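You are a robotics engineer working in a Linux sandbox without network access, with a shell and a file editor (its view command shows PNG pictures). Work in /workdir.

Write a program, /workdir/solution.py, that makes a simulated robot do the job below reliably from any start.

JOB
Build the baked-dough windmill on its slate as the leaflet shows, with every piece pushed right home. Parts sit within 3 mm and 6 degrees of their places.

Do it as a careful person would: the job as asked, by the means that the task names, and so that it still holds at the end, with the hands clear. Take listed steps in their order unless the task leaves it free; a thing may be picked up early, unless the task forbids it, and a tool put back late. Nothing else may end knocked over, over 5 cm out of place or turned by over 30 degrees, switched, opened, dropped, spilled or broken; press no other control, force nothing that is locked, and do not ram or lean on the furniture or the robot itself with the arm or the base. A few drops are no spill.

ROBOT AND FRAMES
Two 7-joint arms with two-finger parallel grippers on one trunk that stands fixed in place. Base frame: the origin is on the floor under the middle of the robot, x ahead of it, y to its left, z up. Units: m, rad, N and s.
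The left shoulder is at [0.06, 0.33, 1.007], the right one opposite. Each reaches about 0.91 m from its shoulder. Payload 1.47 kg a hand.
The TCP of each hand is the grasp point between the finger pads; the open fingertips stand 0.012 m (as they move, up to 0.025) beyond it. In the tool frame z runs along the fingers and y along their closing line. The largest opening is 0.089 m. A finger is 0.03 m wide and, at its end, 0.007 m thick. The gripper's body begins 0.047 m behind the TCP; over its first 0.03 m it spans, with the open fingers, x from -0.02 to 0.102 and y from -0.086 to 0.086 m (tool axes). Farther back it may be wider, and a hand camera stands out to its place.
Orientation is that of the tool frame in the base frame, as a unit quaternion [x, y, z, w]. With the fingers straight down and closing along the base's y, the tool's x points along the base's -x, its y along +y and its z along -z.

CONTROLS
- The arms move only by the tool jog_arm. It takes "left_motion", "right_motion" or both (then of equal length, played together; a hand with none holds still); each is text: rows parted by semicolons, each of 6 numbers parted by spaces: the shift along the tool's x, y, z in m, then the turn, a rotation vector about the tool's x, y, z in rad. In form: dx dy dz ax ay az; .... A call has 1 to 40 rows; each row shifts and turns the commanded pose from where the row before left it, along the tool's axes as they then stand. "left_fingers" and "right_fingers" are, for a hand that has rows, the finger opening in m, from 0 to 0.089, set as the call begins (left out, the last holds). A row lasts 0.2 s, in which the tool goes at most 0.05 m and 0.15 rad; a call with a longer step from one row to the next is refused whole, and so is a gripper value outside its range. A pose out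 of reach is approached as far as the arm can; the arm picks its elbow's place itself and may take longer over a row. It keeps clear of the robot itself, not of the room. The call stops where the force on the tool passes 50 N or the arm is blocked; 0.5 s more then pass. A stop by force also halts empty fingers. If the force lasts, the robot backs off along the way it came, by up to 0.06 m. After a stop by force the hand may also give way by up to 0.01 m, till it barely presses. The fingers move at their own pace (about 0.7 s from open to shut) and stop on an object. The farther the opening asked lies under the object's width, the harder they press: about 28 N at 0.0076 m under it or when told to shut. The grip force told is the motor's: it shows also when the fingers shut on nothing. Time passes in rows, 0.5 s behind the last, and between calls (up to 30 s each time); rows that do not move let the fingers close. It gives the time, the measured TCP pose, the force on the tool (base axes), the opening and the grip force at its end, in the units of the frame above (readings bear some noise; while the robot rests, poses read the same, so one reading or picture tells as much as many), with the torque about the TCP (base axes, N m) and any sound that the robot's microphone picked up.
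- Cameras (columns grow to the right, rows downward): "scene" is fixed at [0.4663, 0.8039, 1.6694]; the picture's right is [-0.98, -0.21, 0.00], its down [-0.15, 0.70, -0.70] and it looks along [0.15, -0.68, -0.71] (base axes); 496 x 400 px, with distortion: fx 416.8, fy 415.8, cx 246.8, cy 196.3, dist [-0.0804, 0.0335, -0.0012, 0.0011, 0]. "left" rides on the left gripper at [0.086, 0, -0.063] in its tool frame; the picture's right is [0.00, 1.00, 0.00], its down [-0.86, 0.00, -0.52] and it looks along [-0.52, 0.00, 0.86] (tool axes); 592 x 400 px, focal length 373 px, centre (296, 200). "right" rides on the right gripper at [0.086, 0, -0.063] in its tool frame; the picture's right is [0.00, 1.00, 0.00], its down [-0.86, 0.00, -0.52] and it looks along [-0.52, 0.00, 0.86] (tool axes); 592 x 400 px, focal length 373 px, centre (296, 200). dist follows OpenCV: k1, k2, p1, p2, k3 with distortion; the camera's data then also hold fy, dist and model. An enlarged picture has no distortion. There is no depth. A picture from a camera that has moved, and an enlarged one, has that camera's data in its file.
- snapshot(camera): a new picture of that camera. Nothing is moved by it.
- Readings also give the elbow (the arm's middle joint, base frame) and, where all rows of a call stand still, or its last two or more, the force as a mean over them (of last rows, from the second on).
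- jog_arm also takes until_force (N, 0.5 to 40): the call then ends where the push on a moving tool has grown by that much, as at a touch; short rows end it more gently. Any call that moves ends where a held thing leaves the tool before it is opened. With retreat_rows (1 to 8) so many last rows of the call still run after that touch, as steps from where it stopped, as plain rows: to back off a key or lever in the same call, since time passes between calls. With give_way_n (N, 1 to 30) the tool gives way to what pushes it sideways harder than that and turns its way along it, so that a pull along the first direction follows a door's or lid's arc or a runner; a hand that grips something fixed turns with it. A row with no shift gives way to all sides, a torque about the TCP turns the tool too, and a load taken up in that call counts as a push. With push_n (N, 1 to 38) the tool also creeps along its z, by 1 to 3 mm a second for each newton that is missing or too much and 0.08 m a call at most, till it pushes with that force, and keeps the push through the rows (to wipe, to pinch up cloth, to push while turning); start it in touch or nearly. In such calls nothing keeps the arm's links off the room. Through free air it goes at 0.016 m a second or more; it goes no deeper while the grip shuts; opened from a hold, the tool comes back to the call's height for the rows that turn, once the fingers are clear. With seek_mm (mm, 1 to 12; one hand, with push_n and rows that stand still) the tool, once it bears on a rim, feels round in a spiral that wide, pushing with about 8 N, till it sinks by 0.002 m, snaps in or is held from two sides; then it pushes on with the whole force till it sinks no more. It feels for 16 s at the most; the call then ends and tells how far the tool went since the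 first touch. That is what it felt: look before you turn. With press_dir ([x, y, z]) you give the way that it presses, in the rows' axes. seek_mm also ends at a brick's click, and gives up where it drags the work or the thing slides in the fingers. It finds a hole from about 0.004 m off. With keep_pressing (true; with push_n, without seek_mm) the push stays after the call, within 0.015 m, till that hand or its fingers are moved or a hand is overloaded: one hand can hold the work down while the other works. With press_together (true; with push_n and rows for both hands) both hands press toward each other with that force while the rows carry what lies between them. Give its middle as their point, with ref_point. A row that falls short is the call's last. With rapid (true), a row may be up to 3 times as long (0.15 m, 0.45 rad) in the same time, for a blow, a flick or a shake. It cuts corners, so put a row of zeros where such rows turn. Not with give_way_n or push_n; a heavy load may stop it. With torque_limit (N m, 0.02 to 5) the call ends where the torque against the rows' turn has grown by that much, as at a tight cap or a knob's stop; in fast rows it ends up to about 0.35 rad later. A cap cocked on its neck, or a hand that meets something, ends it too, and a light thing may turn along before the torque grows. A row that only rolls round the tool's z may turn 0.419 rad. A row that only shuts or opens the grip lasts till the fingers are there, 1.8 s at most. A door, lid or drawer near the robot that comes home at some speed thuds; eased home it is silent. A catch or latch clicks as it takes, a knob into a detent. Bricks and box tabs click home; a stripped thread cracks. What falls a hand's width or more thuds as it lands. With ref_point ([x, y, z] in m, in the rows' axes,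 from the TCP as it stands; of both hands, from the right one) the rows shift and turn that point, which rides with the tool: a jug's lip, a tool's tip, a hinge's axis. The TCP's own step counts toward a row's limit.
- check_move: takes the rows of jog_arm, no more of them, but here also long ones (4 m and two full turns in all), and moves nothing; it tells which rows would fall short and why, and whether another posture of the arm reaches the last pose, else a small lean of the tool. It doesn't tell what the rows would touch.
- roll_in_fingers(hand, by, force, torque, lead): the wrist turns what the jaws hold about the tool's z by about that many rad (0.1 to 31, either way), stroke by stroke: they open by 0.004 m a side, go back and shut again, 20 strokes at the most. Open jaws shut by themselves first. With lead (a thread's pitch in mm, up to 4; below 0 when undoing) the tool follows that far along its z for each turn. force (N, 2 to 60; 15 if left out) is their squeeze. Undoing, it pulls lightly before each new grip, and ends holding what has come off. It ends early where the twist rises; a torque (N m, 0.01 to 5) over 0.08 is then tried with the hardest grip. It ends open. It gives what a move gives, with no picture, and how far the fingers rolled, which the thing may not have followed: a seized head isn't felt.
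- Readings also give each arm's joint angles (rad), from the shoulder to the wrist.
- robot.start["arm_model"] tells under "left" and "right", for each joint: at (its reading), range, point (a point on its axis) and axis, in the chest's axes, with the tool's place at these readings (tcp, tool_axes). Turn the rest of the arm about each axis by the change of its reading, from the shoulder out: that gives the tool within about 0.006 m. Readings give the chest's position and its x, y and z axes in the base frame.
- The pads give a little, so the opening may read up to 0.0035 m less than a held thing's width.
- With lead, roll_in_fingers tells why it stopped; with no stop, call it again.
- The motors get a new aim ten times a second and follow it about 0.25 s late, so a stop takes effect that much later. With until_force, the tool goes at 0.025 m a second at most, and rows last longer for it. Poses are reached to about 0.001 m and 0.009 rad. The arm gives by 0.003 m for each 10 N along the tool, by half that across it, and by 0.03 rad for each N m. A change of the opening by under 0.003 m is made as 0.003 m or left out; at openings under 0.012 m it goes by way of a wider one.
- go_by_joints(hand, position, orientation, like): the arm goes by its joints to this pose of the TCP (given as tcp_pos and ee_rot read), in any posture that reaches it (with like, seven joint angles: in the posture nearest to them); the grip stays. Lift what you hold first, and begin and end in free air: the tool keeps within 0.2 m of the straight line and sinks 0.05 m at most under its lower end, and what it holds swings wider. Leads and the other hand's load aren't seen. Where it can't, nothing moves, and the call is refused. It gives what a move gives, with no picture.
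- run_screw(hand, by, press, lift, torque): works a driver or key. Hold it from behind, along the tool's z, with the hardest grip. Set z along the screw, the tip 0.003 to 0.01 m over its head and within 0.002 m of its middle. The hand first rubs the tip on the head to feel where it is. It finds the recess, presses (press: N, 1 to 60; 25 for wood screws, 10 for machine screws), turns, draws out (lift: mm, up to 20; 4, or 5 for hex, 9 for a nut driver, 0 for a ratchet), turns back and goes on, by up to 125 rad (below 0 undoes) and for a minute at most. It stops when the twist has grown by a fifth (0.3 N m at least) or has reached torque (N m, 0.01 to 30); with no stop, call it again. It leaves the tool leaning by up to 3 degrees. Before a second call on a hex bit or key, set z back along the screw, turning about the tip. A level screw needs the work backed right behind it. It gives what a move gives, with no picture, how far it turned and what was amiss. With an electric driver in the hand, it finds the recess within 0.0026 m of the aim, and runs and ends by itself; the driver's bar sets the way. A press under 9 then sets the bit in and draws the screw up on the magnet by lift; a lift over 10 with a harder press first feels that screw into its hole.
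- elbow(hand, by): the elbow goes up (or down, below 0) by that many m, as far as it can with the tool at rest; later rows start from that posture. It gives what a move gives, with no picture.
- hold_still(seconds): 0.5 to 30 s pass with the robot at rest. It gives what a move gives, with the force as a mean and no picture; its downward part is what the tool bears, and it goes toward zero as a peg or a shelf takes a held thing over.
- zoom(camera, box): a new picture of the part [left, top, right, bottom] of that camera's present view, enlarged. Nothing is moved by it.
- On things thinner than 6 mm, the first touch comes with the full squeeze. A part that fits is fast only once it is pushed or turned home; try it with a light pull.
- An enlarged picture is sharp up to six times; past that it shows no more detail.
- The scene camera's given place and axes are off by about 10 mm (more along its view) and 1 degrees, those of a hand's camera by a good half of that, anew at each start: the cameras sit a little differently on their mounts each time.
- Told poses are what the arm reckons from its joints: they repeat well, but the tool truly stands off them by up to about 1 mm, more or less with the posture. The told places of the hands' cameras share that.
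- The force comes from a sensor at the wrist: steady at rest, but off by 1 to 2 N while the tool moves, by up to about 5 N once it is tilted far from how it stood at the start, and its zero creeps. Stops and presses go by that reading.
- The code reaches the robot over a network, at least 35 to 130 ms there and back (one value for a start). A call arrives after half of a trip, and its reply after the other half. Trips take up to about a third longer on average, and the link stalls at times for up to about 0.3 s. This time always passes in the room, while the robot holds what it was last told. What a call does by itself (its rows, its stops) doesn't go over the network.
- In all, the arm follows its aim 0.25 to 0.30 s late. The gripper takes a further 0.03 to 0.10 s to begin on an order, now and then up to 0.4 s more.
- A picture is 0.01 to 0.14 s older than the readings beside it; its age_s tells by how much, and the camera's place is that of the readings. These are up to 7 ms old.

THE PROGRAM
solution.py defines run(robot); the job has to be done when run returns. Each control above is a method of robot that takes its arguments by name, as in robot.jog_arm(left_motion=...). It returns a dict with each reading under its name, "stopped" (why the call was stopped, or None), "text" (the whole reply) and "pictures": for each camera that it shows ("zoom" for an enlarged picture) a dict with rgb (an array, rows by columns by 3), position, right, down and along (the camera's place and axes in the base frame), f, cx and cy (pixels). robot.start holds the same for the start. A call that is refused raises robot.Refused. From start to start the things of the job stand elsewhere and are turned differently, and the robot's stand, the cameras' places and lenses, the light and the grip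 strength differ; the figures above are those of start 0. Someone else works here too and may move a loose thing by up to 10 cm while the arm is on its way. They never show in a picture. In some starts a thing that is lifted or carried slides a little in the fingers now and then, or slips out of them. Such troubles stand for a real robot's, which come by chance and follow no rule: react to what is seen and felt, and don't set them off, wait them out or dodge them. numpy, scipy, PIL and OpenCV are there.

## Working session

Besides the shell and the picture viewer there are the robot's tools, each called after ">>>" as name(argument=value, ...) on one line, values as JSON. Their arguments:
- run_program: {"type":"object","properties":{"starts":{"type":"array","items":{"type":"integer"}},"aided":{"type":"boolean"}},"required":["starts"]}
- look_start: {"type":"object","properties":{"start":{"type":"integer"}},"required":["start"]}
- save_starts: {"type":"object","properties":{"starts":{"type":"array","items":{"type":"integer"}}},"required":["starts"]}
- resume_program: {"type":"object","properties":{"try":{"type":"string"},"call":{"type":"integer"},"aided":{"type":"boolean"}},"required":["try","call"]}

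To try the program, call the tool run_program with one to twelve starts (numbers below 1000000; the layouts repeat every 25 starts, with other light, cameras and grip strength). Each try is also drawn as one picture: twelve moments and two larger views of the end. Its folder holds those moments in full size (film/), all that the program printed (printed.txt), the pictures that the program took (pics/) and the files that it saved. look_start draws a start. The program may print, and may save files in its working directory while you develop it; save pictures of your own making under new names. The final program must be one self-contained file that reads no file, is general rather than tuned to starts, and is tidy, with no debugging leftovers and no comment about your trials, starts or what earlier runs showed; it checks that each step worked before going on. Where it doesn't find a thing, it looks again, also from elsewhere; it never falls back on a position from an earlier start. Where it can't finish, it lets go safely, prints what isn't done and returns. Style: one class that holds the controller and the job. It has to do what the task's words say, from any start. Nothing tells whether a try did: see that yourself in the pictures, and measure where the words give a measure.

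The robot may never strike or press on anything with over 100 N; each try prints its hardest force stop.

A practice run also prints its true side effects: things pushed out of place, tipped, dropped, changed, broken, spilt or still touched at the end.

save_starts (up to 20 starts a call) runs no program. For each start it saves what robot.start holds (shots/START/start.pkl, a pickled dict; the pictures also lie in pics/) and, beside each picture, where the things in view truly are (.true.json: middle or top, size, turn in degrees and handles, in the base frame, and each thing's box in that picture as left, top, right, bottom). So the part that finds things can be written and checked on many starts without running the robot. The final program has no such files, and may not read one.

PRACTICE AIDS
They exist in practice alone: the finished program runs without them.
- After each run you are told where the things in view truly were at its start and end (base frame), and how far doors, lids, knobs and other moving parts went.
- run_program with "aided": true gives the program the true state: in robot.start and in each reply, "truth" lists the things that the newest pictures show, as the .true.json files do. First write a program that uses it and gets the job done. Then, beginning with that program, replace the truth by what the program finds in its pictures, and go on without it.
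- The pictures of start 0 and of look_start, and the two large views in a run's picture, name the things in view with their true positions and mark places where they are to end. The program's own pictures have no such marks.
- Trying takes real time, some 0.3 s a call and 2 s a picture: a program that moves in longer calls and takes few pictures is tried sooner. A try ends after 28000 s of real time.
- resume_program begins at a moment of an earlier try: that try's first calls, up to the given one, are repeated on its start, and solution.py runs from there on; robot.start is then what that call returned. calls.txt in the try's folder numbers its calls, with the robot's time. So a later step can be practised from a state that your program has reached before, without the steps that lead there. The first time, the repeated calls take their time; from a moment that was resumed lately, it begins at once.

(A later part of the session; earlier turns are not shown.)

```bash
cd /workdir && ls -la src dev && cat build.sh
```

```text
dev:
total 20092
drwxr-xr-x 2 agent agent    4096 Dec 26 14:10 .
drwxr-xr-x 8 agent agent    4096 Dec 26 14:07 ..
-rw-r--r-- 1 agent agent    3136 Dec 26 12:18 base.py
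-rw-r--r-- 1 agent agent    4738 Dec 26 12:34 basefit.py
-rw-r--r-- 1 agent agent    4117 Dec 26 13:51 bases.pkl
-rw-r--r-- 1 agent agent     176 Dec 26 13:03 c12_1.npy
-rw-r--r-- 1 agent agent     176 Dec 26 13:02 c12_26.npy
-rw-r--r-- 1 agent agent    2160 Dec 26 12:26 cal.py
-rw-r--r-- 1 agent agent     176 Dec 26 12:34 cal1_left.npy
-rw-r--r-- 1 agent agent     176 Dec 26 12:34 cal1_right.npy
-rw-r--r-- 1 agent agent    2306 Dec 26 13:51 calib.py
-rw-r--r-- 1 agent agent    2916 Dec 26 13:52 close.py
-rw-r--r-- 1 agent agent    3811 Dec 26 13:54 ctl.py
-rw-r--r-- 1 agent agent    4660 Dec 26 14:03 dims.py
-rw-r--r-- 1 agent agent    2494 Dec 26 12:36 e1.py
-rw-r--r-- 1 agent agent    1736 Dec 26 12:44 e2.py
-rw-r--r-- 1 agent agent    4768 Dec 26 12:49 e3.py
-rw-r--r-- 1 agent agent    2373 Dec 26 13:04 e4.py
-rw-r--r-- 1 agent agent    3665 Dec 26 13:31 e5.py
-rw-r--r-- 1 agent agent    1713 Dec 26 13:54 e6.py
-rw-r--r-- 1 agent agent    4135 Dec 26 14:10 found1.pkl
-rw-r--r-- 1 agent agent    4135 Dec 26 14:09 found18.pkl
-rw-r--r-- 1 agent agent    1826 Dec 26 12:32 kin.py
-rw-r--r-- 1 agent agent 8240038 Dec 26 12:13 leaf.png
-rw-r--r-- 1 agent agent 1331942 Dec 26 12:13 leaf_a.png
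-rw-r--r-- 1 agent agent 1392673 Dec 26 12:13 leaf_b.png
-rw-r--r-- 1 agent agent 1417946 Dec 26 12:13 leaf_c.png
-rw-r--r-- 1 agent agent 1070463 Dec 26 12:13 leaf_d.png
-rw-r--r-- 1 agent agent 1828152 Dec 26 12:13 leaf_e.png
-rw-r--r-- 1 agent agent 1413352 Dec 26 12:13 leaf_f.png
-rw-r--r-- 1 agent agent    1059 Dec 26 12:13 mosaic.py
-rw-r--r-- 1 agent agent    4093 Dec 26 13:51 mounts.pkl
-rw-r--r-- 1 agent agent    2330 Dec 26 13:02 qcal.py
-rw-r--r-- 1 agent agent    2324 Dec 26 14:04 rest.py
-rw-r--r-- 1 agent agent    1770 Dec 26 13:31 show.py
-rw-r--r-- 1 agent agent   48109 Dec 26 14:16 sol.py
-rw-r--r-- 1 agent agent    3714 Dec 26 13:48 t.py
-rw-r--r-- 1 agent agent     258 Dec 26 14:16 t2.py
-rw-r--r-- 1 agent agent    2791 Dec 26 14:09 t3.py
-rw-r--r-- 1 agent agent     803 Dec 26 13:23 top.py
-rw-r--r-- 1 agent agent    2150 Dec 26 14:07 u.py
-rw-r--r-- 1 agent agent 3646145 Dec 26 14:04 v.png

src:
total 68
drwxr-xr-x 2 agent agent  4096 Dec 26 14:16 .
drwxr-xr-x 8 agent agent  4096 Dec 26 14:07 ..
-rw-r--r-- 1 agent agent  9084 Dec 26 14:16 a_geom.py
-rw-r--r-- 1 agent agent  4131 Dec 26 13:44 b_arm.py
-rw-r--r-- 1 agent agent  8072 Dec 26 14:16 c_parts.py
-rw-r--r-- 1 agent agent  9348 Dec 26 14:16 d_sight.py
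-rw-r--r-- 1 agent agent 11046 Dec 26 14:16 e_hunt.py
-rw-r--r-- 1 agent agent  6428 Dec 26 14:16 f_plan.py
#!/bin/sh
cd /workdir && cat src/[a-h]_*.py > dev/sol.py && [ "$1" = go ] && cp dev/sol.py solution.py
exit 0
```

```bash
cd /workdir && cat src/a_geom.py src/b_arm.py
```

```text
"""Builds the baked-dough windmill on its slate, in the order of the leaflet."""
from functools import lru_cache
from itertools import product
from types import SimpleNamespace

import cv2
import numpy as np
from scipy.spatial import ConvexHull
from scipy.spatial.transform import Rotation

MM = 0.001
DEG = np.pi / 180
X, Y, Z = np.eye(3)
RANDOM = np.random.default_rng(0)


# ---------------------------------------------------------------- poses

def pose(place=(0, 0, 0), turn=(0, 0, 0)):
    """4 x 4 poses from places and rotation vectors."""
    place, turn = np.broadcast_arrays(np.asarray(place, float), np.asarray(turn, float))
    out = np.tile(np.eye(4), (*place.shape[:-1], 1, 1))
    out[..., :3, :3] = Rotation.from_rotvec(turn.reshape(-1, 3).copy()).as_matrix().reshape(*place.shape, 3)
    out[..., :3, 3] = place
    return out


def framed(place, x, y, z):
    """A pose from its place and its three axes."""
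    return pose(place, Rotation.from_matrix(np.column_stack([x, y, z])).as_rotvec())


def at_mm(x, y, z):
    return pose(np.array([x, y, z]) * MM)


def spin(axis, degrees):
    return pose(turn=np.multiply.outer(np.radians(degrees), axis))


def shifted(frame, by):
    return pose(by) @ frame


def inv(frame):
    out = frame.copy()
    out[..., :3, :3] = frame[..., :3, :3].swapaxes(-1, -2)
    out[..., :3, 3] = -np.einsum('...ij,...j->...i', out[..., :3, :3], frame[..., :3, 3])
    return out


def apply(frame, points):
    return np.asarray(points) @ frame[..., :3, :3].swapaxes(-1, -2) + (frame[..., None, :3, 3] if frame.ndim > 2 else frame[:3, 3])


def length(vectors):
    return np.linalg.norm(vectors, axis=-1)


def unit(vectors):
    return vectors / np.maximum(length(vectors), 1e-12)[..., None]


def turn_of(frame):
    return Rotation.from_matrix(frame[..., :3, :3]).as_rotvec()


def nudged(frame, about, change):
    """Poses shifted and turned about a point by six numbers each."""
    return pose(about + change[..., :3], change[..., 3:]) @ pose(-about) @ frame


def upright(up):
    """The least turn that brings a direction to the vertical."""
    axis = np.cross(up, Z)
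    return pose(turn=(unit(axis) if length(axis) > 1e-6 else X) * np.arccos(np.clip(up[2], -1, 1)))


def directions(count):
    """Evenly spread unit vectors."""
    z = 1 - (2 * np.arange(count) + 1) / count
    angles = np.arange(count) * np.pi * (3 - np.sqrt(5))
    return np.column_stack([np.sqrt(1 - z * z) * np.cos(angles), np.sqrt(1 - z * z) * np.sin(angles), z])


# ---------------------------------------------------------------- shapes (given in mm)

def solid(corners, colour=None, ragged=False):
    """A convex body with its face planes and edges; a ragged one has no clean outline."""
    hull = ConvexHull(np.asarray(corners, float) * MM)
    edges = []
    for i, (face, beside) in enumerate(zip(hull.simplices, hull.neighbors)):
        for k, j in enumerate(beside):
            one, other = hull.equations[i, :3], hull.equations[j, :3]
            if j > i and one @ other < 0.9999 and not ragged:
                edges.append((*hull.points[np.delete(face, k)], one, other))
    planes = hull.equations[np.unique(hull.equations.round(5), axis=0, return_index=True)[1]]
    return SimpleNamespace(corners=hull.points[hull.vertices], planes=planes, edges=edges, colour=colour,
                           faces=hull.points[hull.simplices], normals=hull.equations[:, :3])


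def box(xs, ys, zs):
    """The corners of a box; a single number is a width about zero."""
    return np.array(list(product(*[(-s / 2, s / 2) if np.isscalar(s) else s for s in (xs, ys, zs)])), float)


def block(xs, ys, zs, colour=None):
    return solid(box(xs, ys, zs), colour)


def ring(radius, z, sides, centre=(0, 0)):
    """A circle, or a square or octagon that measures radius from its middle to its sides."""
    angles = (np.arange(sides) + 0.5) * 2 * np.pi / sides
    reach = radius / np.cos(np.pi / sides) if sides <= 8 else radius
    return np.column_stack([centre[0] + reach * np.cos(angles), centre[1] + reach * np.sin(angles), np.full(sides, z)])


def turned(profile, colour=None, sides=24, centre=(0, 0), ragged=False):
    """A convex body about the z axis, from (radius, z) pairs."""
    return solid(np.vstack([ring(r, z, sides, centre) for r, z in profile]), colour, ragged)


def slab(outline, axis, span, colour=None, ragged=False):
    """A convex outline drawn out along an axis."""
    return solid(np.vstack([np.insert(np.asarray(outline, float), axis, s, axis=1) for s in span]), colour, ragged)


def gap_to(body, points):
    """How far points lie outside a convex body, at the least (below zero: inside)."""
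    return (points @ body.planes[:, :3].T + body.planes[:, 3]).max(axis=-1)


def inside(solids, holes, points):
    filled = np.any([gap_to(s, points) < 0 for s in solids], axis=0)
    return filled & ~np.any([gap_to(h, points) < 0 for h in holes], axis=0) if holes else filled


def along_edge(a, b, spacing):
    count = max(1, round(length(b - a) / spacing))
    return [(*(a + (b - a) * (i + 0.5) / count), *unit(b - a)) for i in range(count)]


def shape(solids, holes=(), lines=(), spacing=2.0):
    """Solids less holes, with points along all edges and over the skin; lines are painted loops."""
    rows = np.array([(*sample, *one, *other, one @ other < 0.5) for body in (*solids, *holes)
                     for a, b, one, other in body.edges for sample in along_edge(a, b, spacing * MM)])
    angles = (np.arange(16) + 0.37) * np.pi / 8
    round_edge = np.cos(angles)[:, None] * rows[:, None, 6:9] + np.sin(angles)[:, None] * np.cross(rows[:, 3:6], rows[:, 6:9])[:, None]
    filled = inside(solids, holes, rows[:, None, :3] + 0.2 * MM * round_edge).sum(axis=1)
    rows = rows[(filled > 0) & np.where(rows[:, 12] > 0, (filled < 16) & (filled != 8), filled <= 8)]
    painted = [(*sample, *np.zeros(6), 1) for loop in lines for a, b in zip(loop * MM, np.roll(loop, 1, axis=0) * MM)
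               for sample in along_edge(a, b, spacing * MM)]
    rows = np.vstack([rows, *painted])
    skin, normals, colours = [], [], []
    for body in solids:
        areas = length(np.cross(*(body.faces[:, 1:] - body.faces[:, :1]).swapaxes(0, 1))) / 2
        picks = RANDOM.choice(len(areas), int(areas.sum() / (2 * spacing * MM) ** 2) + 4, p=areas / areas.sum())
        points = np.einsum('ni,nij->nj', RANDOM.dirichlet(np.ones(3), len(picks)), body.faces[picks])
        outward = body.normals[picks]
        bare = ~inside(solids, holes, points + 0.2 * MM * outward) & inside(solids, holes, points - 0.2 * MM * outward)
        skin.append(points[bare])
        normals.append(outward[bare])
        colours += [body.colour] * bare.sum()
    corners = np.vstack([s.corners for s in solids])
    middle = (corners.min(axis=0) + corners.max(axis=0)) / 2
    return SimpleNamespace(solids=list(solids), holes=list(holes), points=rows[:, :3], along=rows[:, 3:6], one=rows[:, 6:9],
                           other=rows[:, 9:12], sharp=rows[:, 12] > 0, skin=np.vstack(skin), normals=np.vstack(normals),
                           colours=np.array(colours), corners=corners, feet=corners[ConvexHull(corners).vertices], middle=middle, radius=length(corners - middle).max(),
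                           cloud=np.vstack([rows[::2, :3], *skin, corners]), aspects=None)


def crossing(body, points, rays, margin):
    """Where rays enter and leave a convex body."""
    slope = rays @ body.planes[:, :3].T
    at = -(points @ body.planes[:, :3].T + body.planes[:, 3] - margin) / np.where(np.abs(slope) < 1e-9, 1e-9, slope)
    return np.where(slope <= -1e-9, at, -np.inf).max(axis=1), np.where(slope > -1e-9, at, np.inf).min(axis=1)


def hides(form, points, eye, margin=-0.05 * MM):
    """Which points the shape hides from the eye; all in the shape's own frame."""
    hidden = np.zeros(len(points), bool)
    rays = unit(eye - points)
    near = length(np.cross(form.middle - points, rays)) < form.radius + abs(margin)
    points, rays = points[near], rays[near]
    if len(points):
        gaps = [crossing(h, points, rays, 0.1 * MM) for h in form.holes]
        for body in form.solids:
            first, last = crossing(body, points, rays, margin)
            first, last = np.maximum(first, 0.2 * MM), np.minimum(last, length(eye - points))
            met = last > first
            for begin, end in gaps:
                met &= ~((begin <= first) & (end >= last))
            hidden[near] |= met
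    return hidden


def stances(form, alike):
    """The turns in which a shape rests on a flat top."""
    filling = RANDOM.uniform(form.corners.min(axis=0), form.corners.max(axis=0), (20000, 3))
    centre = filling[inside(form.solids, form.holes, filling)].mean(axis=0)
    hull, ups = solid(form.corners / MM), []
    for plane in hull.planes:
        foot = centre - (plane[:3] @ centre + plane[3]) * plane[:3]
        if gap_to(hull, foot) < 0.02 * MM and all((alike[:, :3, :3] @ -plane[:3] @ up).max() < np.cos(8 * DEG) for up in ups):
            ups.append(-plane[:3])
    return [upright(up) for up in ups]


# ---------------------------------------------------------------- arm

def arm_model(start, hand):
    told = start['arm_model'][hand]
    chest = framed(start['chest position'], *start['chest axes'])
    arm = SimpleNamespace(at=np.array(told['at']), limits=np.array(told['range']), points=apply(chest, told['point']),
                          axes=unit(np.array(told['axis']) @ chest[:3, :3].T), tool=chest @ framed(told['tcp'], *told['tool_axes']))
    tool, points, axes = (part[0] for part in forward(arm, np.zeros((1, 7))))
    arm.at, arm.tool, arm.points, arm.axes = np.zeros(7), tool, points, axes
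    arm.shoulder, arm.sense = points[1], np.sign(axes.sum(axis=1))
    return arm


def forward(arm, angles):
    """Tool poses, joint places and joint axes for rows of joint angles."""
    frames = np.tile(np.eye(4), (len(angles), 1, 1))
    points, axes = [], []
    for point, axis, change in zip(arm.points, arm.axes, (angles - arm.at).T):
        points.append(frames[:, :3, :3] @ point + frames[:, :3, 3])
        axes.append(frames[:, :3, :3] @ axis)
        step = np.tile(np.eye(4), (len(angles), 1, 1))
        step[:, :3, :3] = Rotation.from_rotvec(change[:, None] * axis).as_matrix()
        step[:, :3, 3] = point - step[:, :3, :3] @ point
        frames = frames @ step
    return frames @ arm.tool, np.stack(points, axis=1), np.stack(axes, axis=1)


def posture(arm, tools):
    """Elbow-up joint angles for tool poses, and the room (m) that each leaves to full stretch."""
    upper, fore = arm.points[3] - arm.shoulder, arm.points[5] - arm.points[3]
    hand = arm.tool[:3, 3] - arm.points[5]
    long_upper, long_fore = np.linalg.norm(upper), np.linalg.norm(fore)
    along = tools[:, :3, 2]
    foot = tools[:, :3, 3] - hand[2] * along - arm.shoulder
    inward = -foot
    for _ in range(12):
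        wrist = foot - hand[0] * unit(inward - along * (inward * along).sum(axis=1, keepdims=True))
        far = np.linalg.norm(wrist, axis=1)
        swing = np.arctan2(wrist[:, 1], wrist[:, 0])
        span = np.clip(far, 0.1, long_upper + long_fore - 1e-6)
        bend = np.arccos((span ** 2 - long_upper ** 2 - long_fore ** 2) / (2 * long_upper * long_fore))
        lean = np.arccos(wrist[:, 2] / far) - np.arctan2(long_fore * np.sin(bend), long_upper + long_fore * np.cos(bend))
        pitch = lean + bend - np.arctan2(fore[0], fore[2])
        forearm = Rotation.from_euler('ZY', np.column_stack([swing, pitch])).as_matrix()
        inward = -forearm[:, :, 2]
    rest = forearm.swapaxes(1, 2) @ tools[:, :3, :3] @ arm.tool[:3, :3].T
    roll = np.arctan2(rest[:, 1, 2], rest[:, 0, 2])
    flex = np.arccos(np.clip(rest[:, 2, 2], -1, 1))
    twist = np.arctan2(rest[:, 2, 1], -rest[:, 2, 0])
    lean = lean - np.arctan2(upper[0], upper[2])
    angles = np.column_stack([swing, lean, 0 * lean, pitch - lean, roll, flex, twist]) * arm.sense
    return angles, long_upper + long_fore - far


def miss(tools, goals):
    return np.concatenate([goals[:, :3, 3] - tools[:, :3, 3], turn_of(goals[:, :3, :3] @ tools[:, :3, :3].swapaxes(1, 2))], axis=1)


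def follow(arm, angles, goals):
    """One least-motion step of the joints toward the goals, as the arm itself makes it."""
    tools, points, axes = forward(arm, angles)
    rates = np.concatenate([np.cross(axes, tools[:, None, :3, 3] - points), axes], axis=2)
    pull = np.linalg.solve(rates.swapaxes(1, 2) @ rates + 1e-5 * np.eye(6), miss(tools, goals)[..., None])
    return angles + (rates @ pull)[..., 0]


def at_ease(arm, angles, goals):
    """Whether postures meet their goals well within the limits and clear of the arm's own foot."""
    tools, points, _ = forward(arm, angles)
    error = miss(tools, goals)
    wrist = points[:, 5] - arm.shoulder
    return ((np.linalg.norm(error[:, :3], axis=1) < 0.004) & (np.linalg.norm(error[:, 3:], axis=1) < 0.02)
            & np.all((angles > arm.limits[:, 0] + 0.12) & (angles < arm.limits[:, 1] - 0.12), axis=1)
            & (angles[:, 3] < 2.75) & (angles[:, 5] > 0.15) & (angles[:, 5] < 2.7)
            & (np.linalg.norm(wrist[:, :2], axis=1) > np.where(wrist[:, 2] < 0.1, 0.2, 0.14)))
```

```bash
cd /workdir && cat src/c_parts.py
```

```text
# ---------------------------------------------------------------- the kit
# Every piece is drawn as it is mounted: z points away from its seat, y to the back of the mill.

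TABLE = 0.74
HOLE = 10.5


def tab(colour):
    return solid(np.vstack([box(30, 8, (0, -6.5)), box(27, 6, (-9, -9))]), colour)


def slot(x, y, z=0, across=False):
    wide, deep = (4.6, 15.6) if across else (15.6, 4.6)
    return block((x - wide, x + wide), (y - deep, y + deep), (z - HOLE, z))


def bore(x, y, radius, z=0, depth=HOLE):
    return turned([(radius, z - depth), (radius, z)], centre=(x, y))


def rounded(wide, deep, radius):
    arc = ring(radius, 0, 24)[:, :2]
    return arc + np.sign(arc) * (np.array([wide, deep]) / 2 - radius)


def wall(wide, patches):
    return shape([block(wide - 0.8, 7.6, (0, 51.8), 'brown'), tab('brown')] + [slab(p, 1, (-4.1, 4.1), 'dark') for p in patches])


def window(x):
    return [(x - 7, 20), (x + 7, 20), (x - 7, 36), (x + 7, 36)]


def fence():
    pickets = [slab([(x - 3.4, 0), (x + 3.4, 0), (x - 3.4, 29), (x + 3.4, 29), (x, 33.6)], 1, (-3.6, 3.6), 'gold')
               for x in np.arange(-25, 26, 12.5)]
    return shape([block(61, 8, (0, 6), 'gold'), block(61, 5.5, (18.2, 25), 'gold'), tab('gold')] + pickets)


def peg(wide, foot, colour):
    return turned([(wide / 2, foot), (wide / 2, foot + 8.5), (wide / 2 - 1.5, foot + 11)], colour, 4)


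def storey(foot, socket, wide, colour):
    return shape([turned([(foot / 2 - 0.2, 0.2), (foot / 2 - 4.1, 29.8)], colour, 8), peg(wide, 29.8, colour)],
                 [block(socket + 1.2, socket + 1.2, (0.2, 12))])


def roof():
    dome = turned([(28, 0), (28, 29.8), (20, 41), (10, 47.4)], 'dark', 8)
    fan = slab(ring(18, 0, 16, (62, 30))[:, :2], 0, (-6, 6), 'brown', ragged=True)
    return shape([dome, block(14, (28, 59.6), (9.2, 23), 'dark'), fan],
                 [block(23.2, 23.2, (0, 12)), block(11.2, (-28, 16), (14.4, 25.6)), bore(0, 0, 4.5, 47.4, 15)],
                 [np.insert(ring(half, 0, 4, (0, 20))[:, :2], 1, -28.4, axis=1) for half in (6.4, 7.7)])


def sail(colour):
    solids, holes = [turned([(15.8, 0.1), (15.8, 9.9)], colour, 32), block(196, 7.5, (1.8, 8.2), colour)], [block(11.2, 11.2, (0.1, 9.9))]
    for s in (-1, 1):
        solids.append(block((31 * s, 97 * s), (0, 28.8 * s), (2.8, 7.2), colour))
        holes += [block((s * x, s * (x + 8.8)), (s * y, s * (y + 8.8)), (2.8, 7.2)) for x in 34.8 + 12.45 * np.arange(5) for y in (4.3, 16.7)]
    return shape(solids, holes)


def piece(form, folds, grips, flips=False, sunk=None):
    """A kind of piece: its shape, the turns that leave it alike, where it may be held, how deep its foot goes into a hole."""
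    alike = spin(Z, np.arange(folds) * 360 / folds)
    if flips:
        alike = np.vstack([alike, alike @ pose(form.middle) @ spin(X, 180) @ pose(-form.middle)])
    return SimpleNamespace(form=form, alike=alike, grips=grips, sunk=sunk, stances=stances(form, alike), holds=None)


def grip(axis, xs, ys, zs, cost=0.0, turns=(0,)):
    """Two opposite faces of a box that the pads may press, closing along an axis."""
    return [SimpleNamespace(axis=axis, corners=box(xs, ys, zs) * MM, cost=cost, turn=spin(Z, t)) for t in turns]


def kit():
    door = [(-12, 2), (12, 2)] + [(12 * np.cos(a), 28 + 12 * np.sin(a)) for a in np.linspace(0, np.pi, 9)]
    base = shape([slab(rounded(236, 176, 16), 2, (-12, 0), 'brown'), block(250, 190, (-22, -12), 'slate')],
                 [slot(0, y) for y in (61, -11, -25)] + [slot(x, 25, across=True) for x in (-36, 36)]
                 + [slot(x, -70) for x in (-72, 72)] + [bore(-90, 30, 9.6), bore(90, 58, 15.6), bore(90, -2, 15.6)], spacing=3)
    step = shape([block(35.5, (-11.6, 7.6), (0, 6.6), 'gold'), block(35.5, (-2.2, 7.6), (6.6, 13.4), 'gold'), tab('gold')], spacing=1.5)
    sack = shape([turned([(13, 0), (15, 3), (15, 23), (13, 26.5), (5, 33.5)], 'flour'), turned([(7.2, 33.5), (7.2, 37)], 'dark', 16),
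                  turned([(5, 36), (9.5, 42.8)], 'flour', 16)], spacing=1.5)
    sheaf = shape([turned([(9, 0), (9, 30)], 'brown'), turned([(10.5, 30), (10.5, 33)], 'dark'), turned([(9, 33), (15, 55)], 'brown'),
                   turned([(16, 55), (19.5, 62), (20, 70), (12, 73)], 'gold', 16, ragged=True)], spacing=1.5)
    finial = shape([turned([(4, 0), (4, 14)], 'gold', 16), turned([(4, 14), (8.5, 18), (8.5, 26.5), (2, 36)], 'gold')], spacing=1)
    deck = shape([turned([(28, -9), (31, -5), (31, 0)], 'gold', 4), turned([(59.8, 0), (59.8, 7)], 'gold', 8), peg(36, 7, 'gold')],
                 lines=[ring(r, 7.4, 8) for r in (54.5, 57.5)], spacing=2.5)
    axle = shape([turned([(3.5, -42), (4.9, -39.5), (4.9, 51.5), (3.5, 54)], 'brown', 4), block(17.6, 17.6, (0.2, 11.8), 'brown')], spacing=1.5)
    cap = shape([turned([(13, 0.2), (13, 9.8)], 'brown', 32)], [block(11.2, 11.2, (0.2, 9.8))], spacing=1)
    wide_wall = grip(1, 78, 8, (0, 52)) + grip(0, 80, 6, (0, 52), 1.0)
    hub = grip(1, 1, 32, (0, 10)) + grip(1, 1, 32, (0, 10), 0.3, (-60, -45, -30, -15, 15, 30, 45, 60))
    return {
        'base': piece(base, 1, []),
        'rack': piece(shape([block(208, 199, (-14, 0), 'wood')], spacing=4), 2, []),
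        'two-window wall': piece(wall(80, [window(-18), window(18)]), 2, wide_wall, sunk=0),
        'door wall': piece(wall(80, [door]), 2, wide_wall, sunk=0),
        'one-window wall': piece(wall(63, [window(0)]), 2, grip(1, 60, 8, (0, 52)) + grip(0, 62.8, 6, (0, 52), 1.0), sunk=0),
        'flour sack': piece(sack, 24, grip(1, 1, 30, (3, 23))),
        'doorstep': piece(step, 1, grip(0, 36, (-8, 7), (0, 12)) + grip(1, 34, (-12, 8), (0, 6), 0.3)
                          + grip(2, 27, (-2, 3), (-9, 14), 0.6), sunk=0),
        'wheat sheaf': piece(sheaf, 24, grip(1, 1, 39.5, (58, 71)) + grip(1, 1, 18, (2, 29), 0.5), sunk=HOLE),
        'picket fence': piece(fence(), 2, grip(1, 56, 7.5, (0, 29)) + grip(0, 62, 6, (0, 24), 1.0), sunk=0),
        'gallery deck': piece(deck, 4, grip(1, 34, 36, (7, 15.5)) + grip(1, 56, 62, (-5, 0), 1.5)),
        'large storey': piece(storey(72, 36, 30, 'brown'), 4, grip(1, 28, 30, (30, 38.5)) + grip(1, 26, 71, (1, 12), 1.5)),
        'medium storey': piece(storey(64, 30, 25, 'brown'), 4, grip(1, 23, 25, (30, 38.5)) + grip(1, 23, 63, (1, 12), 1.5)),
        'small storey': piece(storey(56, 25, 22, 'brown'), 4, grip(1, 20, 22, (30, 38.5)) + grip(1, 20, 55, (1, 12), 1.5)),
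        'roof': piece(roof(), 1, grip(0, 56, 23, (0, 30))),
        'finial': piece(finial, 24, grip(1, 1, 17, (18, 27)), sunk=HOLE),
        'axle': piece(axle, 4, grip(1, 16, 18, (0, 12)), flips=True),
        'dark sail': piece(sail('dark'), 2, hub),
        'light sail': piece(sail('gold'), 2, hub),
        'hub cap': piece(cap, 4, grip(1, 1, 26, (0, 10), 0, range(0, 90, 15)), flips=True),
    }


def leaflet():
    """The pieces in their order: each with what carries it, its seat on that, and how far (mm) it goes in."""
    across = spin(Z, 90)
    return [('two-window wall', 'base', at_mm(0, 61, 0), 9), ('door wall', 'base', at_mm(0, -11, 0), 9),
            ('one-window wall', 'base', at_mm(-36, 25, 0) @ across, 9), ('one-window wall', 'base', at_mm(36, 25, 0) @ across, 9),
            ('flour sack', 'base', at_mm(90, 58, -HOLE), HOLE), ('flour sack', 'base', at_mm(90, -2, -HOLE), HOLE),
            ('doorstep', 'base', at_mm(0, -25, 0), 9), ('wheat sheaf', 'base', at_mm(-90, 30, -HOLE), HOLE),
            ('picket fence', 'base', at_mm(-72, -70, 0), 9), ('picket fence', 'base', at_mm(72, -70, 0), 9),
            ('gallery deck', 'base', at_mm(0, 25, 52), 9), ('large storey', 'gallery deck', at_mm(0, 0, 7), 11),
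            ('medium storey', 'large storey', at_mm(0, 0, 30), 11), ('small storey', 'medium storey', at_mm(0, 0, 30), 11),
            ('roof', 'small storey', at_mm(0, 0, 30), 11), ('finial', 'roof', at_mm(0, 0, 33.5), 14),
            ('axle', 'roof', at_mm(0, -28, 20) @ spin(X, 90), 42), ('dark sail', 'axle', at_mm(0, 0, 12), 42),
            ('light sail', 'axle', at_mm(0, 0, 22) @ across, 32), ('hub cap', 'axle', at_mm(0, 0, 32), 22)]
```

```bash
cd /workdir && cat src/d_sight.py
```

```text
# ---------------------------------------------------------------- gripper

CAMERA = framed([0.086, 0, -0.063], Y, [-0.8566, 0, -0.516], [-0.516, 0, 0.8566])


FINGER_EDGES = np.array([[(-14.6, 0, -5), (-14.6, 0, -25)], [(-11, -0.25, -1.2), (11, -0.25, -1.2)],
                         [(15, 2.6, -0.8), (15, 6, -0.8)], [(15.6, 7.2, -4), (15.6, 7.2, -12)]]) * MM


def tip(opening):
    """How far the fingertips stand beyond the TCP."""
    return np.sqrt(0.055 ** 2 - (0.035465 - (0.0887 - opening) / 2) ** 2) - 0.030039


def finger_solids(opening):
    inner, end = opening / 2 / MM, tip(opening) / MM
    solids = []
    for s in (-1, 1):
        for ys, half, front in (((0, 1.7), 15, end - 1.2), ((1.7, 6.5), 15.6, end)):
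            outline = [(-half, end - 40), (half, end - 40)] + [(side * (half - 3 + 3 * np.cos(a)), front - 3 + 3 * np.sin(a))
                                                                for side in (-1, 1) for a in np.linspace(0, np.pi / 2, 3)]
            solids.append(slab(outline, 1, [s * (inner + y) for y in ys]))
        solids.append(solid(box(16, (s * inner, s * (inner + 14)), (end - 44, end - 8)), ragged=True))
    return solids


@lru_cache(maxsize=None)
def fingers(opening):
    return shape(finger_solids(opening))


@lru_cache(maxsize=None)
def gripper(wide, narrow):
    """The room that the whole hand takes up while its fingers go between two openings (mm)."""
    inner, outer, end = narrow / 2, wide / 2, tip(narrow * MM) / MM
    pads = [block(31.2, (s * inner, s * (outer + 6.7)), (end - 40, end - 3)) for s in (-1, 1)]
    pads += [solid(np.vstack([box(across, (s * inner, s * (outer + 6.7)), (z, z)) for across, z in ((31.2, end - 3), (26, end))])) for s in (-1, 1)]
    backs = [block(16, (s * inner, s * (outer + 14)), (end - 46, end - 8)) for s in (-1, 1)]
    links = [solid(np.vstack([box(28, (s * inner, s * (outer + 20)), (end - 42, end - 42)), box(28, (s * 14, s * (53 + 0.75 * outer)), (-60, -46)),
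                              box(28, (s * inner, s * (53 + 0.75 * outer)), (-40, -40))])) for s in (-1, 1)]
    body = solid(np.vstack([box(50, 104, (-47, -75)), box(76, 104, (-110, -150))]))
    solids = [*pads, *backs, *links, body, block((-55, -25), 60, (-130, -70)), block((25, 112), 50, (-95, -47)),
              turned([(47, -150), (47, -290)], sides=12)]
    corners = np.vstack([s.corners for s in solids])
    return SimpleNamespace(solids=solids, holes=[], corners=corners, middle=np.array([0, 0, -0.13]), radius=0.18)


# ---------------------------------------------------------------- pictures

def view_of(picture, hand, opening, lenses):
    """A hand camera's picture; lenses holds how each camera truly sits and how it shows the dough."""
    told = framed(picture['position'], picture['right'], picture['down'], picture['along'])
    image = cv2.GaussianBlur(np.asarray(picture['rgb'], np.float32), (0, 0), 0.8)
    tool = told @ inv(CAMERA)
    return SimpleNamespace(hand=hand, told=told, tool=tool, lenses=lenses, opening=opening, image=image, focal=picture['f'],
                           centre=np.float32([picture['cx'], picture['cy']]) - 0.5, size=np.array(image.shape[1::-1]), maps=None,
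                           screens=[(fingers(round(opening, 3)), tool, 2.5 * MM)])


def camera(view):
    return view.told @ view.lenses[view.hand].mount


def pixels(view, points):
    """Where points in the camera's frame appear."""
    return view.centre + view.focal * points[..., :2] / np.maximum(points[..., 2:], 1e-3)


def in_picture(view, spots, border=4):
    return np.all((spots > border) & (spots < view.size - 1 - border), axis=-1)


def sampled(image, spots):
    flat = spots.reshape(-1, spots.shape[-2], 2).astype(np.float32)
    return cv2.remap(image, flat[..., 0], flat[..., 1], cv2.INTER_LINEAR, borderMode=cv2.BORDER_REPLICATE).reshape(*spots.shape[:-1], -1)


def outline(form, eye):
    """The edge samples of a shape that an eye in the shape's frame sees."""
    rays = eye - form.points
    index = np.flatnonzero(form.sharp | ((rays * form.one).sum(axis=1) * (rays * form.other).sum(axis=1) < 0))
    return index[~hides(form, form.points[index], eye)]


def unhidden(view, points, others):
    """Which points of the room the picture shows, past the fingers and other things."""
    eye = camera(view)
    seen = in_picture(view, pixels(view, apply(inv(eye), points)))
    for form, frame, margin in others:
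        back = inv(frame)
        seen[seen] = ~hides(form, apply(back, points[seen]), apply(back, eye[:3, 3]), margin)
    return seen


def sighting(view, form, frame, others):
    """The edge points of a thing that a picture should show, with their directions."""
    index = outline(form, apply(np.linalg.inv(frame), camera(view)[:3, 3]))
    index = index[unhidden(view, apply(frame, form.points[index]), others)]
    return SimpleNamespace(view=view, points=form.points[index], along=form.along[index])


def finger_sighting(view):
    ends = FINGER_EDGES + [0, view.opening / 2, tip(view.opening)]
    rows = np.array([sample for side in (-1, 1) for a, b in ends * [1, side, 1] for sample in along_edge(a, b, 0.5 * MM)])
    rows = rows[in_picture(view, pixels(view, apply(inv(camera(view)) @ view.tool, rows[:, :3])), 10)]
    return SimpleNamespace(view=view, points=rows[:, :3], along=rows[:, 3:])


def projected(view, points, along):
    """Pixels and unit normals of edge points in the camera's frame."""
    spots = pixels(view, points)
    ahead = unit(pixels(view, points + 0.1 * MM * along) - spots)
    return spots, np.stack([-ahead[..., 1], ahead[..., 0]], axis=-1)


def nearest_edges(view, spots, normals, reach):
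    """How far across each spot the picture has an edge, in pixels, and how clear that edge is (0 to 1)."""
    steps = np.arange(-np.ceil(reach) - 1, np.ceil(reach) + 1.1, 0.5)
    line = spots[:, None] + steps[:, None] * normals[:, None]
    profile = sum(sampled(view.image, line + k * (normals[:, None, ::-1] * [1, -1])) for k in (-1.5, 0, 1.5)) / 3
    slope = length(profile[:, 2:] - profile[:, :-2])
    contrast = slope / (profile[:, 1:-1].mean(axis=2) + 30)
    peaks = (slope[:, 1:-1] >= slope[:, 2:]) & (slope[:, 1:-1] > slope[:, :-2])
    merit = peaks * np.sqrt(np.minimum(contrast[:, 1:-1], 0.3)) * np.exp(-(steps[2:-2] / reach) ** 2)
    row, best = np.arange(len(spots)), merit.argmax(axis=1) + 1
    before, at, after = (slope[row, best + k] for k in (-1, 0, 1))
    between = np.clip(0.25 * (before - after) / np.minimum(before - 2 * at + after, -1e-6), -0.5, 0.5)
    return steps[best + 1] + between, peaks.any(axis=1) / (1 + (0.06 / (contrast[row, best] + 1e-6)) ** 2)


def adjust(sightings, placing, spread, reaches, numbers=None):
    """Fits numbers, expected within spread of zero, so that placing(numbers) lays each sighting on its picture's edges."""
    numbers = np.zeros(len(spread)) if numbers is None else numbers
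    firmness = np.diag(1 / spread ** 2)
    for reach in reaches:
        frames = placing(numbers)
        trials = [placing(numbers + 1e-6 * one) for one in np.eye(len(spread))]
        rates, errors, weights = [np.zeros((0, len(spread)))], [[]], [[]]
        for i, seen in enumerate(sightings):
            if len(seen.points):
                spots, normals = projected(seen.view, apply(frames[i], seen.points), seen.along @ frames[i][:3, :3].T)
                offsets, clarity = nearest_edges(seen.view, spots, normals, reach)
                moved = pixels(seen.view, apply(np.array([t[i] for t in trials]), seen.points))
                rates.append(((moved - spots) * normals).sum(axis=2).T / 1e-6)
                errors.append(offsets)
                weights.append(clarity * min(1, 60 / len(spots)) / 0.6 ** 2)
        rates, errors, weights = np.vstack(rates), np.concatenate(errors), np.concatenate(weights)
        step = np.zeros(len(spread))
        for _ in range(4):
            trust = weights / (1 + ((errors - rates @ step) / (0.35 * reach)) ** 2)
            firmness = (rates.T * trust) @ rates + np.diag(1 / spread ** 2)
            step = np.linalg.solve(firmness, (rates.T * trust) @ errors - numbers / spread ** 2)
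        numbers = numbers + step
    return numbers, np.linalg.inv(firmness)


def agreement(sightings, frames):
    """How well edges that should show do show (0 to 1), and how many should."""
    marks = [[]]
    for seen, frame in zip(sightings, frames):
        if len(seen.points):
            offsets, clarity = nearest_edges(seen.view, *projected(seen.view, apply(frame, seen.points), seen.along @ frame[:3, :3].T), 1.5)
            marks.append(clarity * np.exp(-(offsets / 1.3) ** 2))
    marks = np.concatenate(marks)
    return marks.sum() / (len(marks) + 5), len(marks)


def refine(views, form, frame, spread, reaches, others=()):
    """The pose near a given one at which a shape fits the pictures best, how well it fits, and the number of its edge points in view."""
    about = apply(frame, form.middle)
    backs = [inv(camera(view)) for view in views]
    seen = [sighting(view, form, frame, [*view.screens, *others]) for view in views]
    numbers, _ = adjust(seen, lambda change: [back @ nudged(frame, about, change) for back in backs], np.asarray(spread), reaches)
    frame = nudged(frame, about, numbers)
    return frame, *agreement(seen, [back @ frame for back in backs])
```

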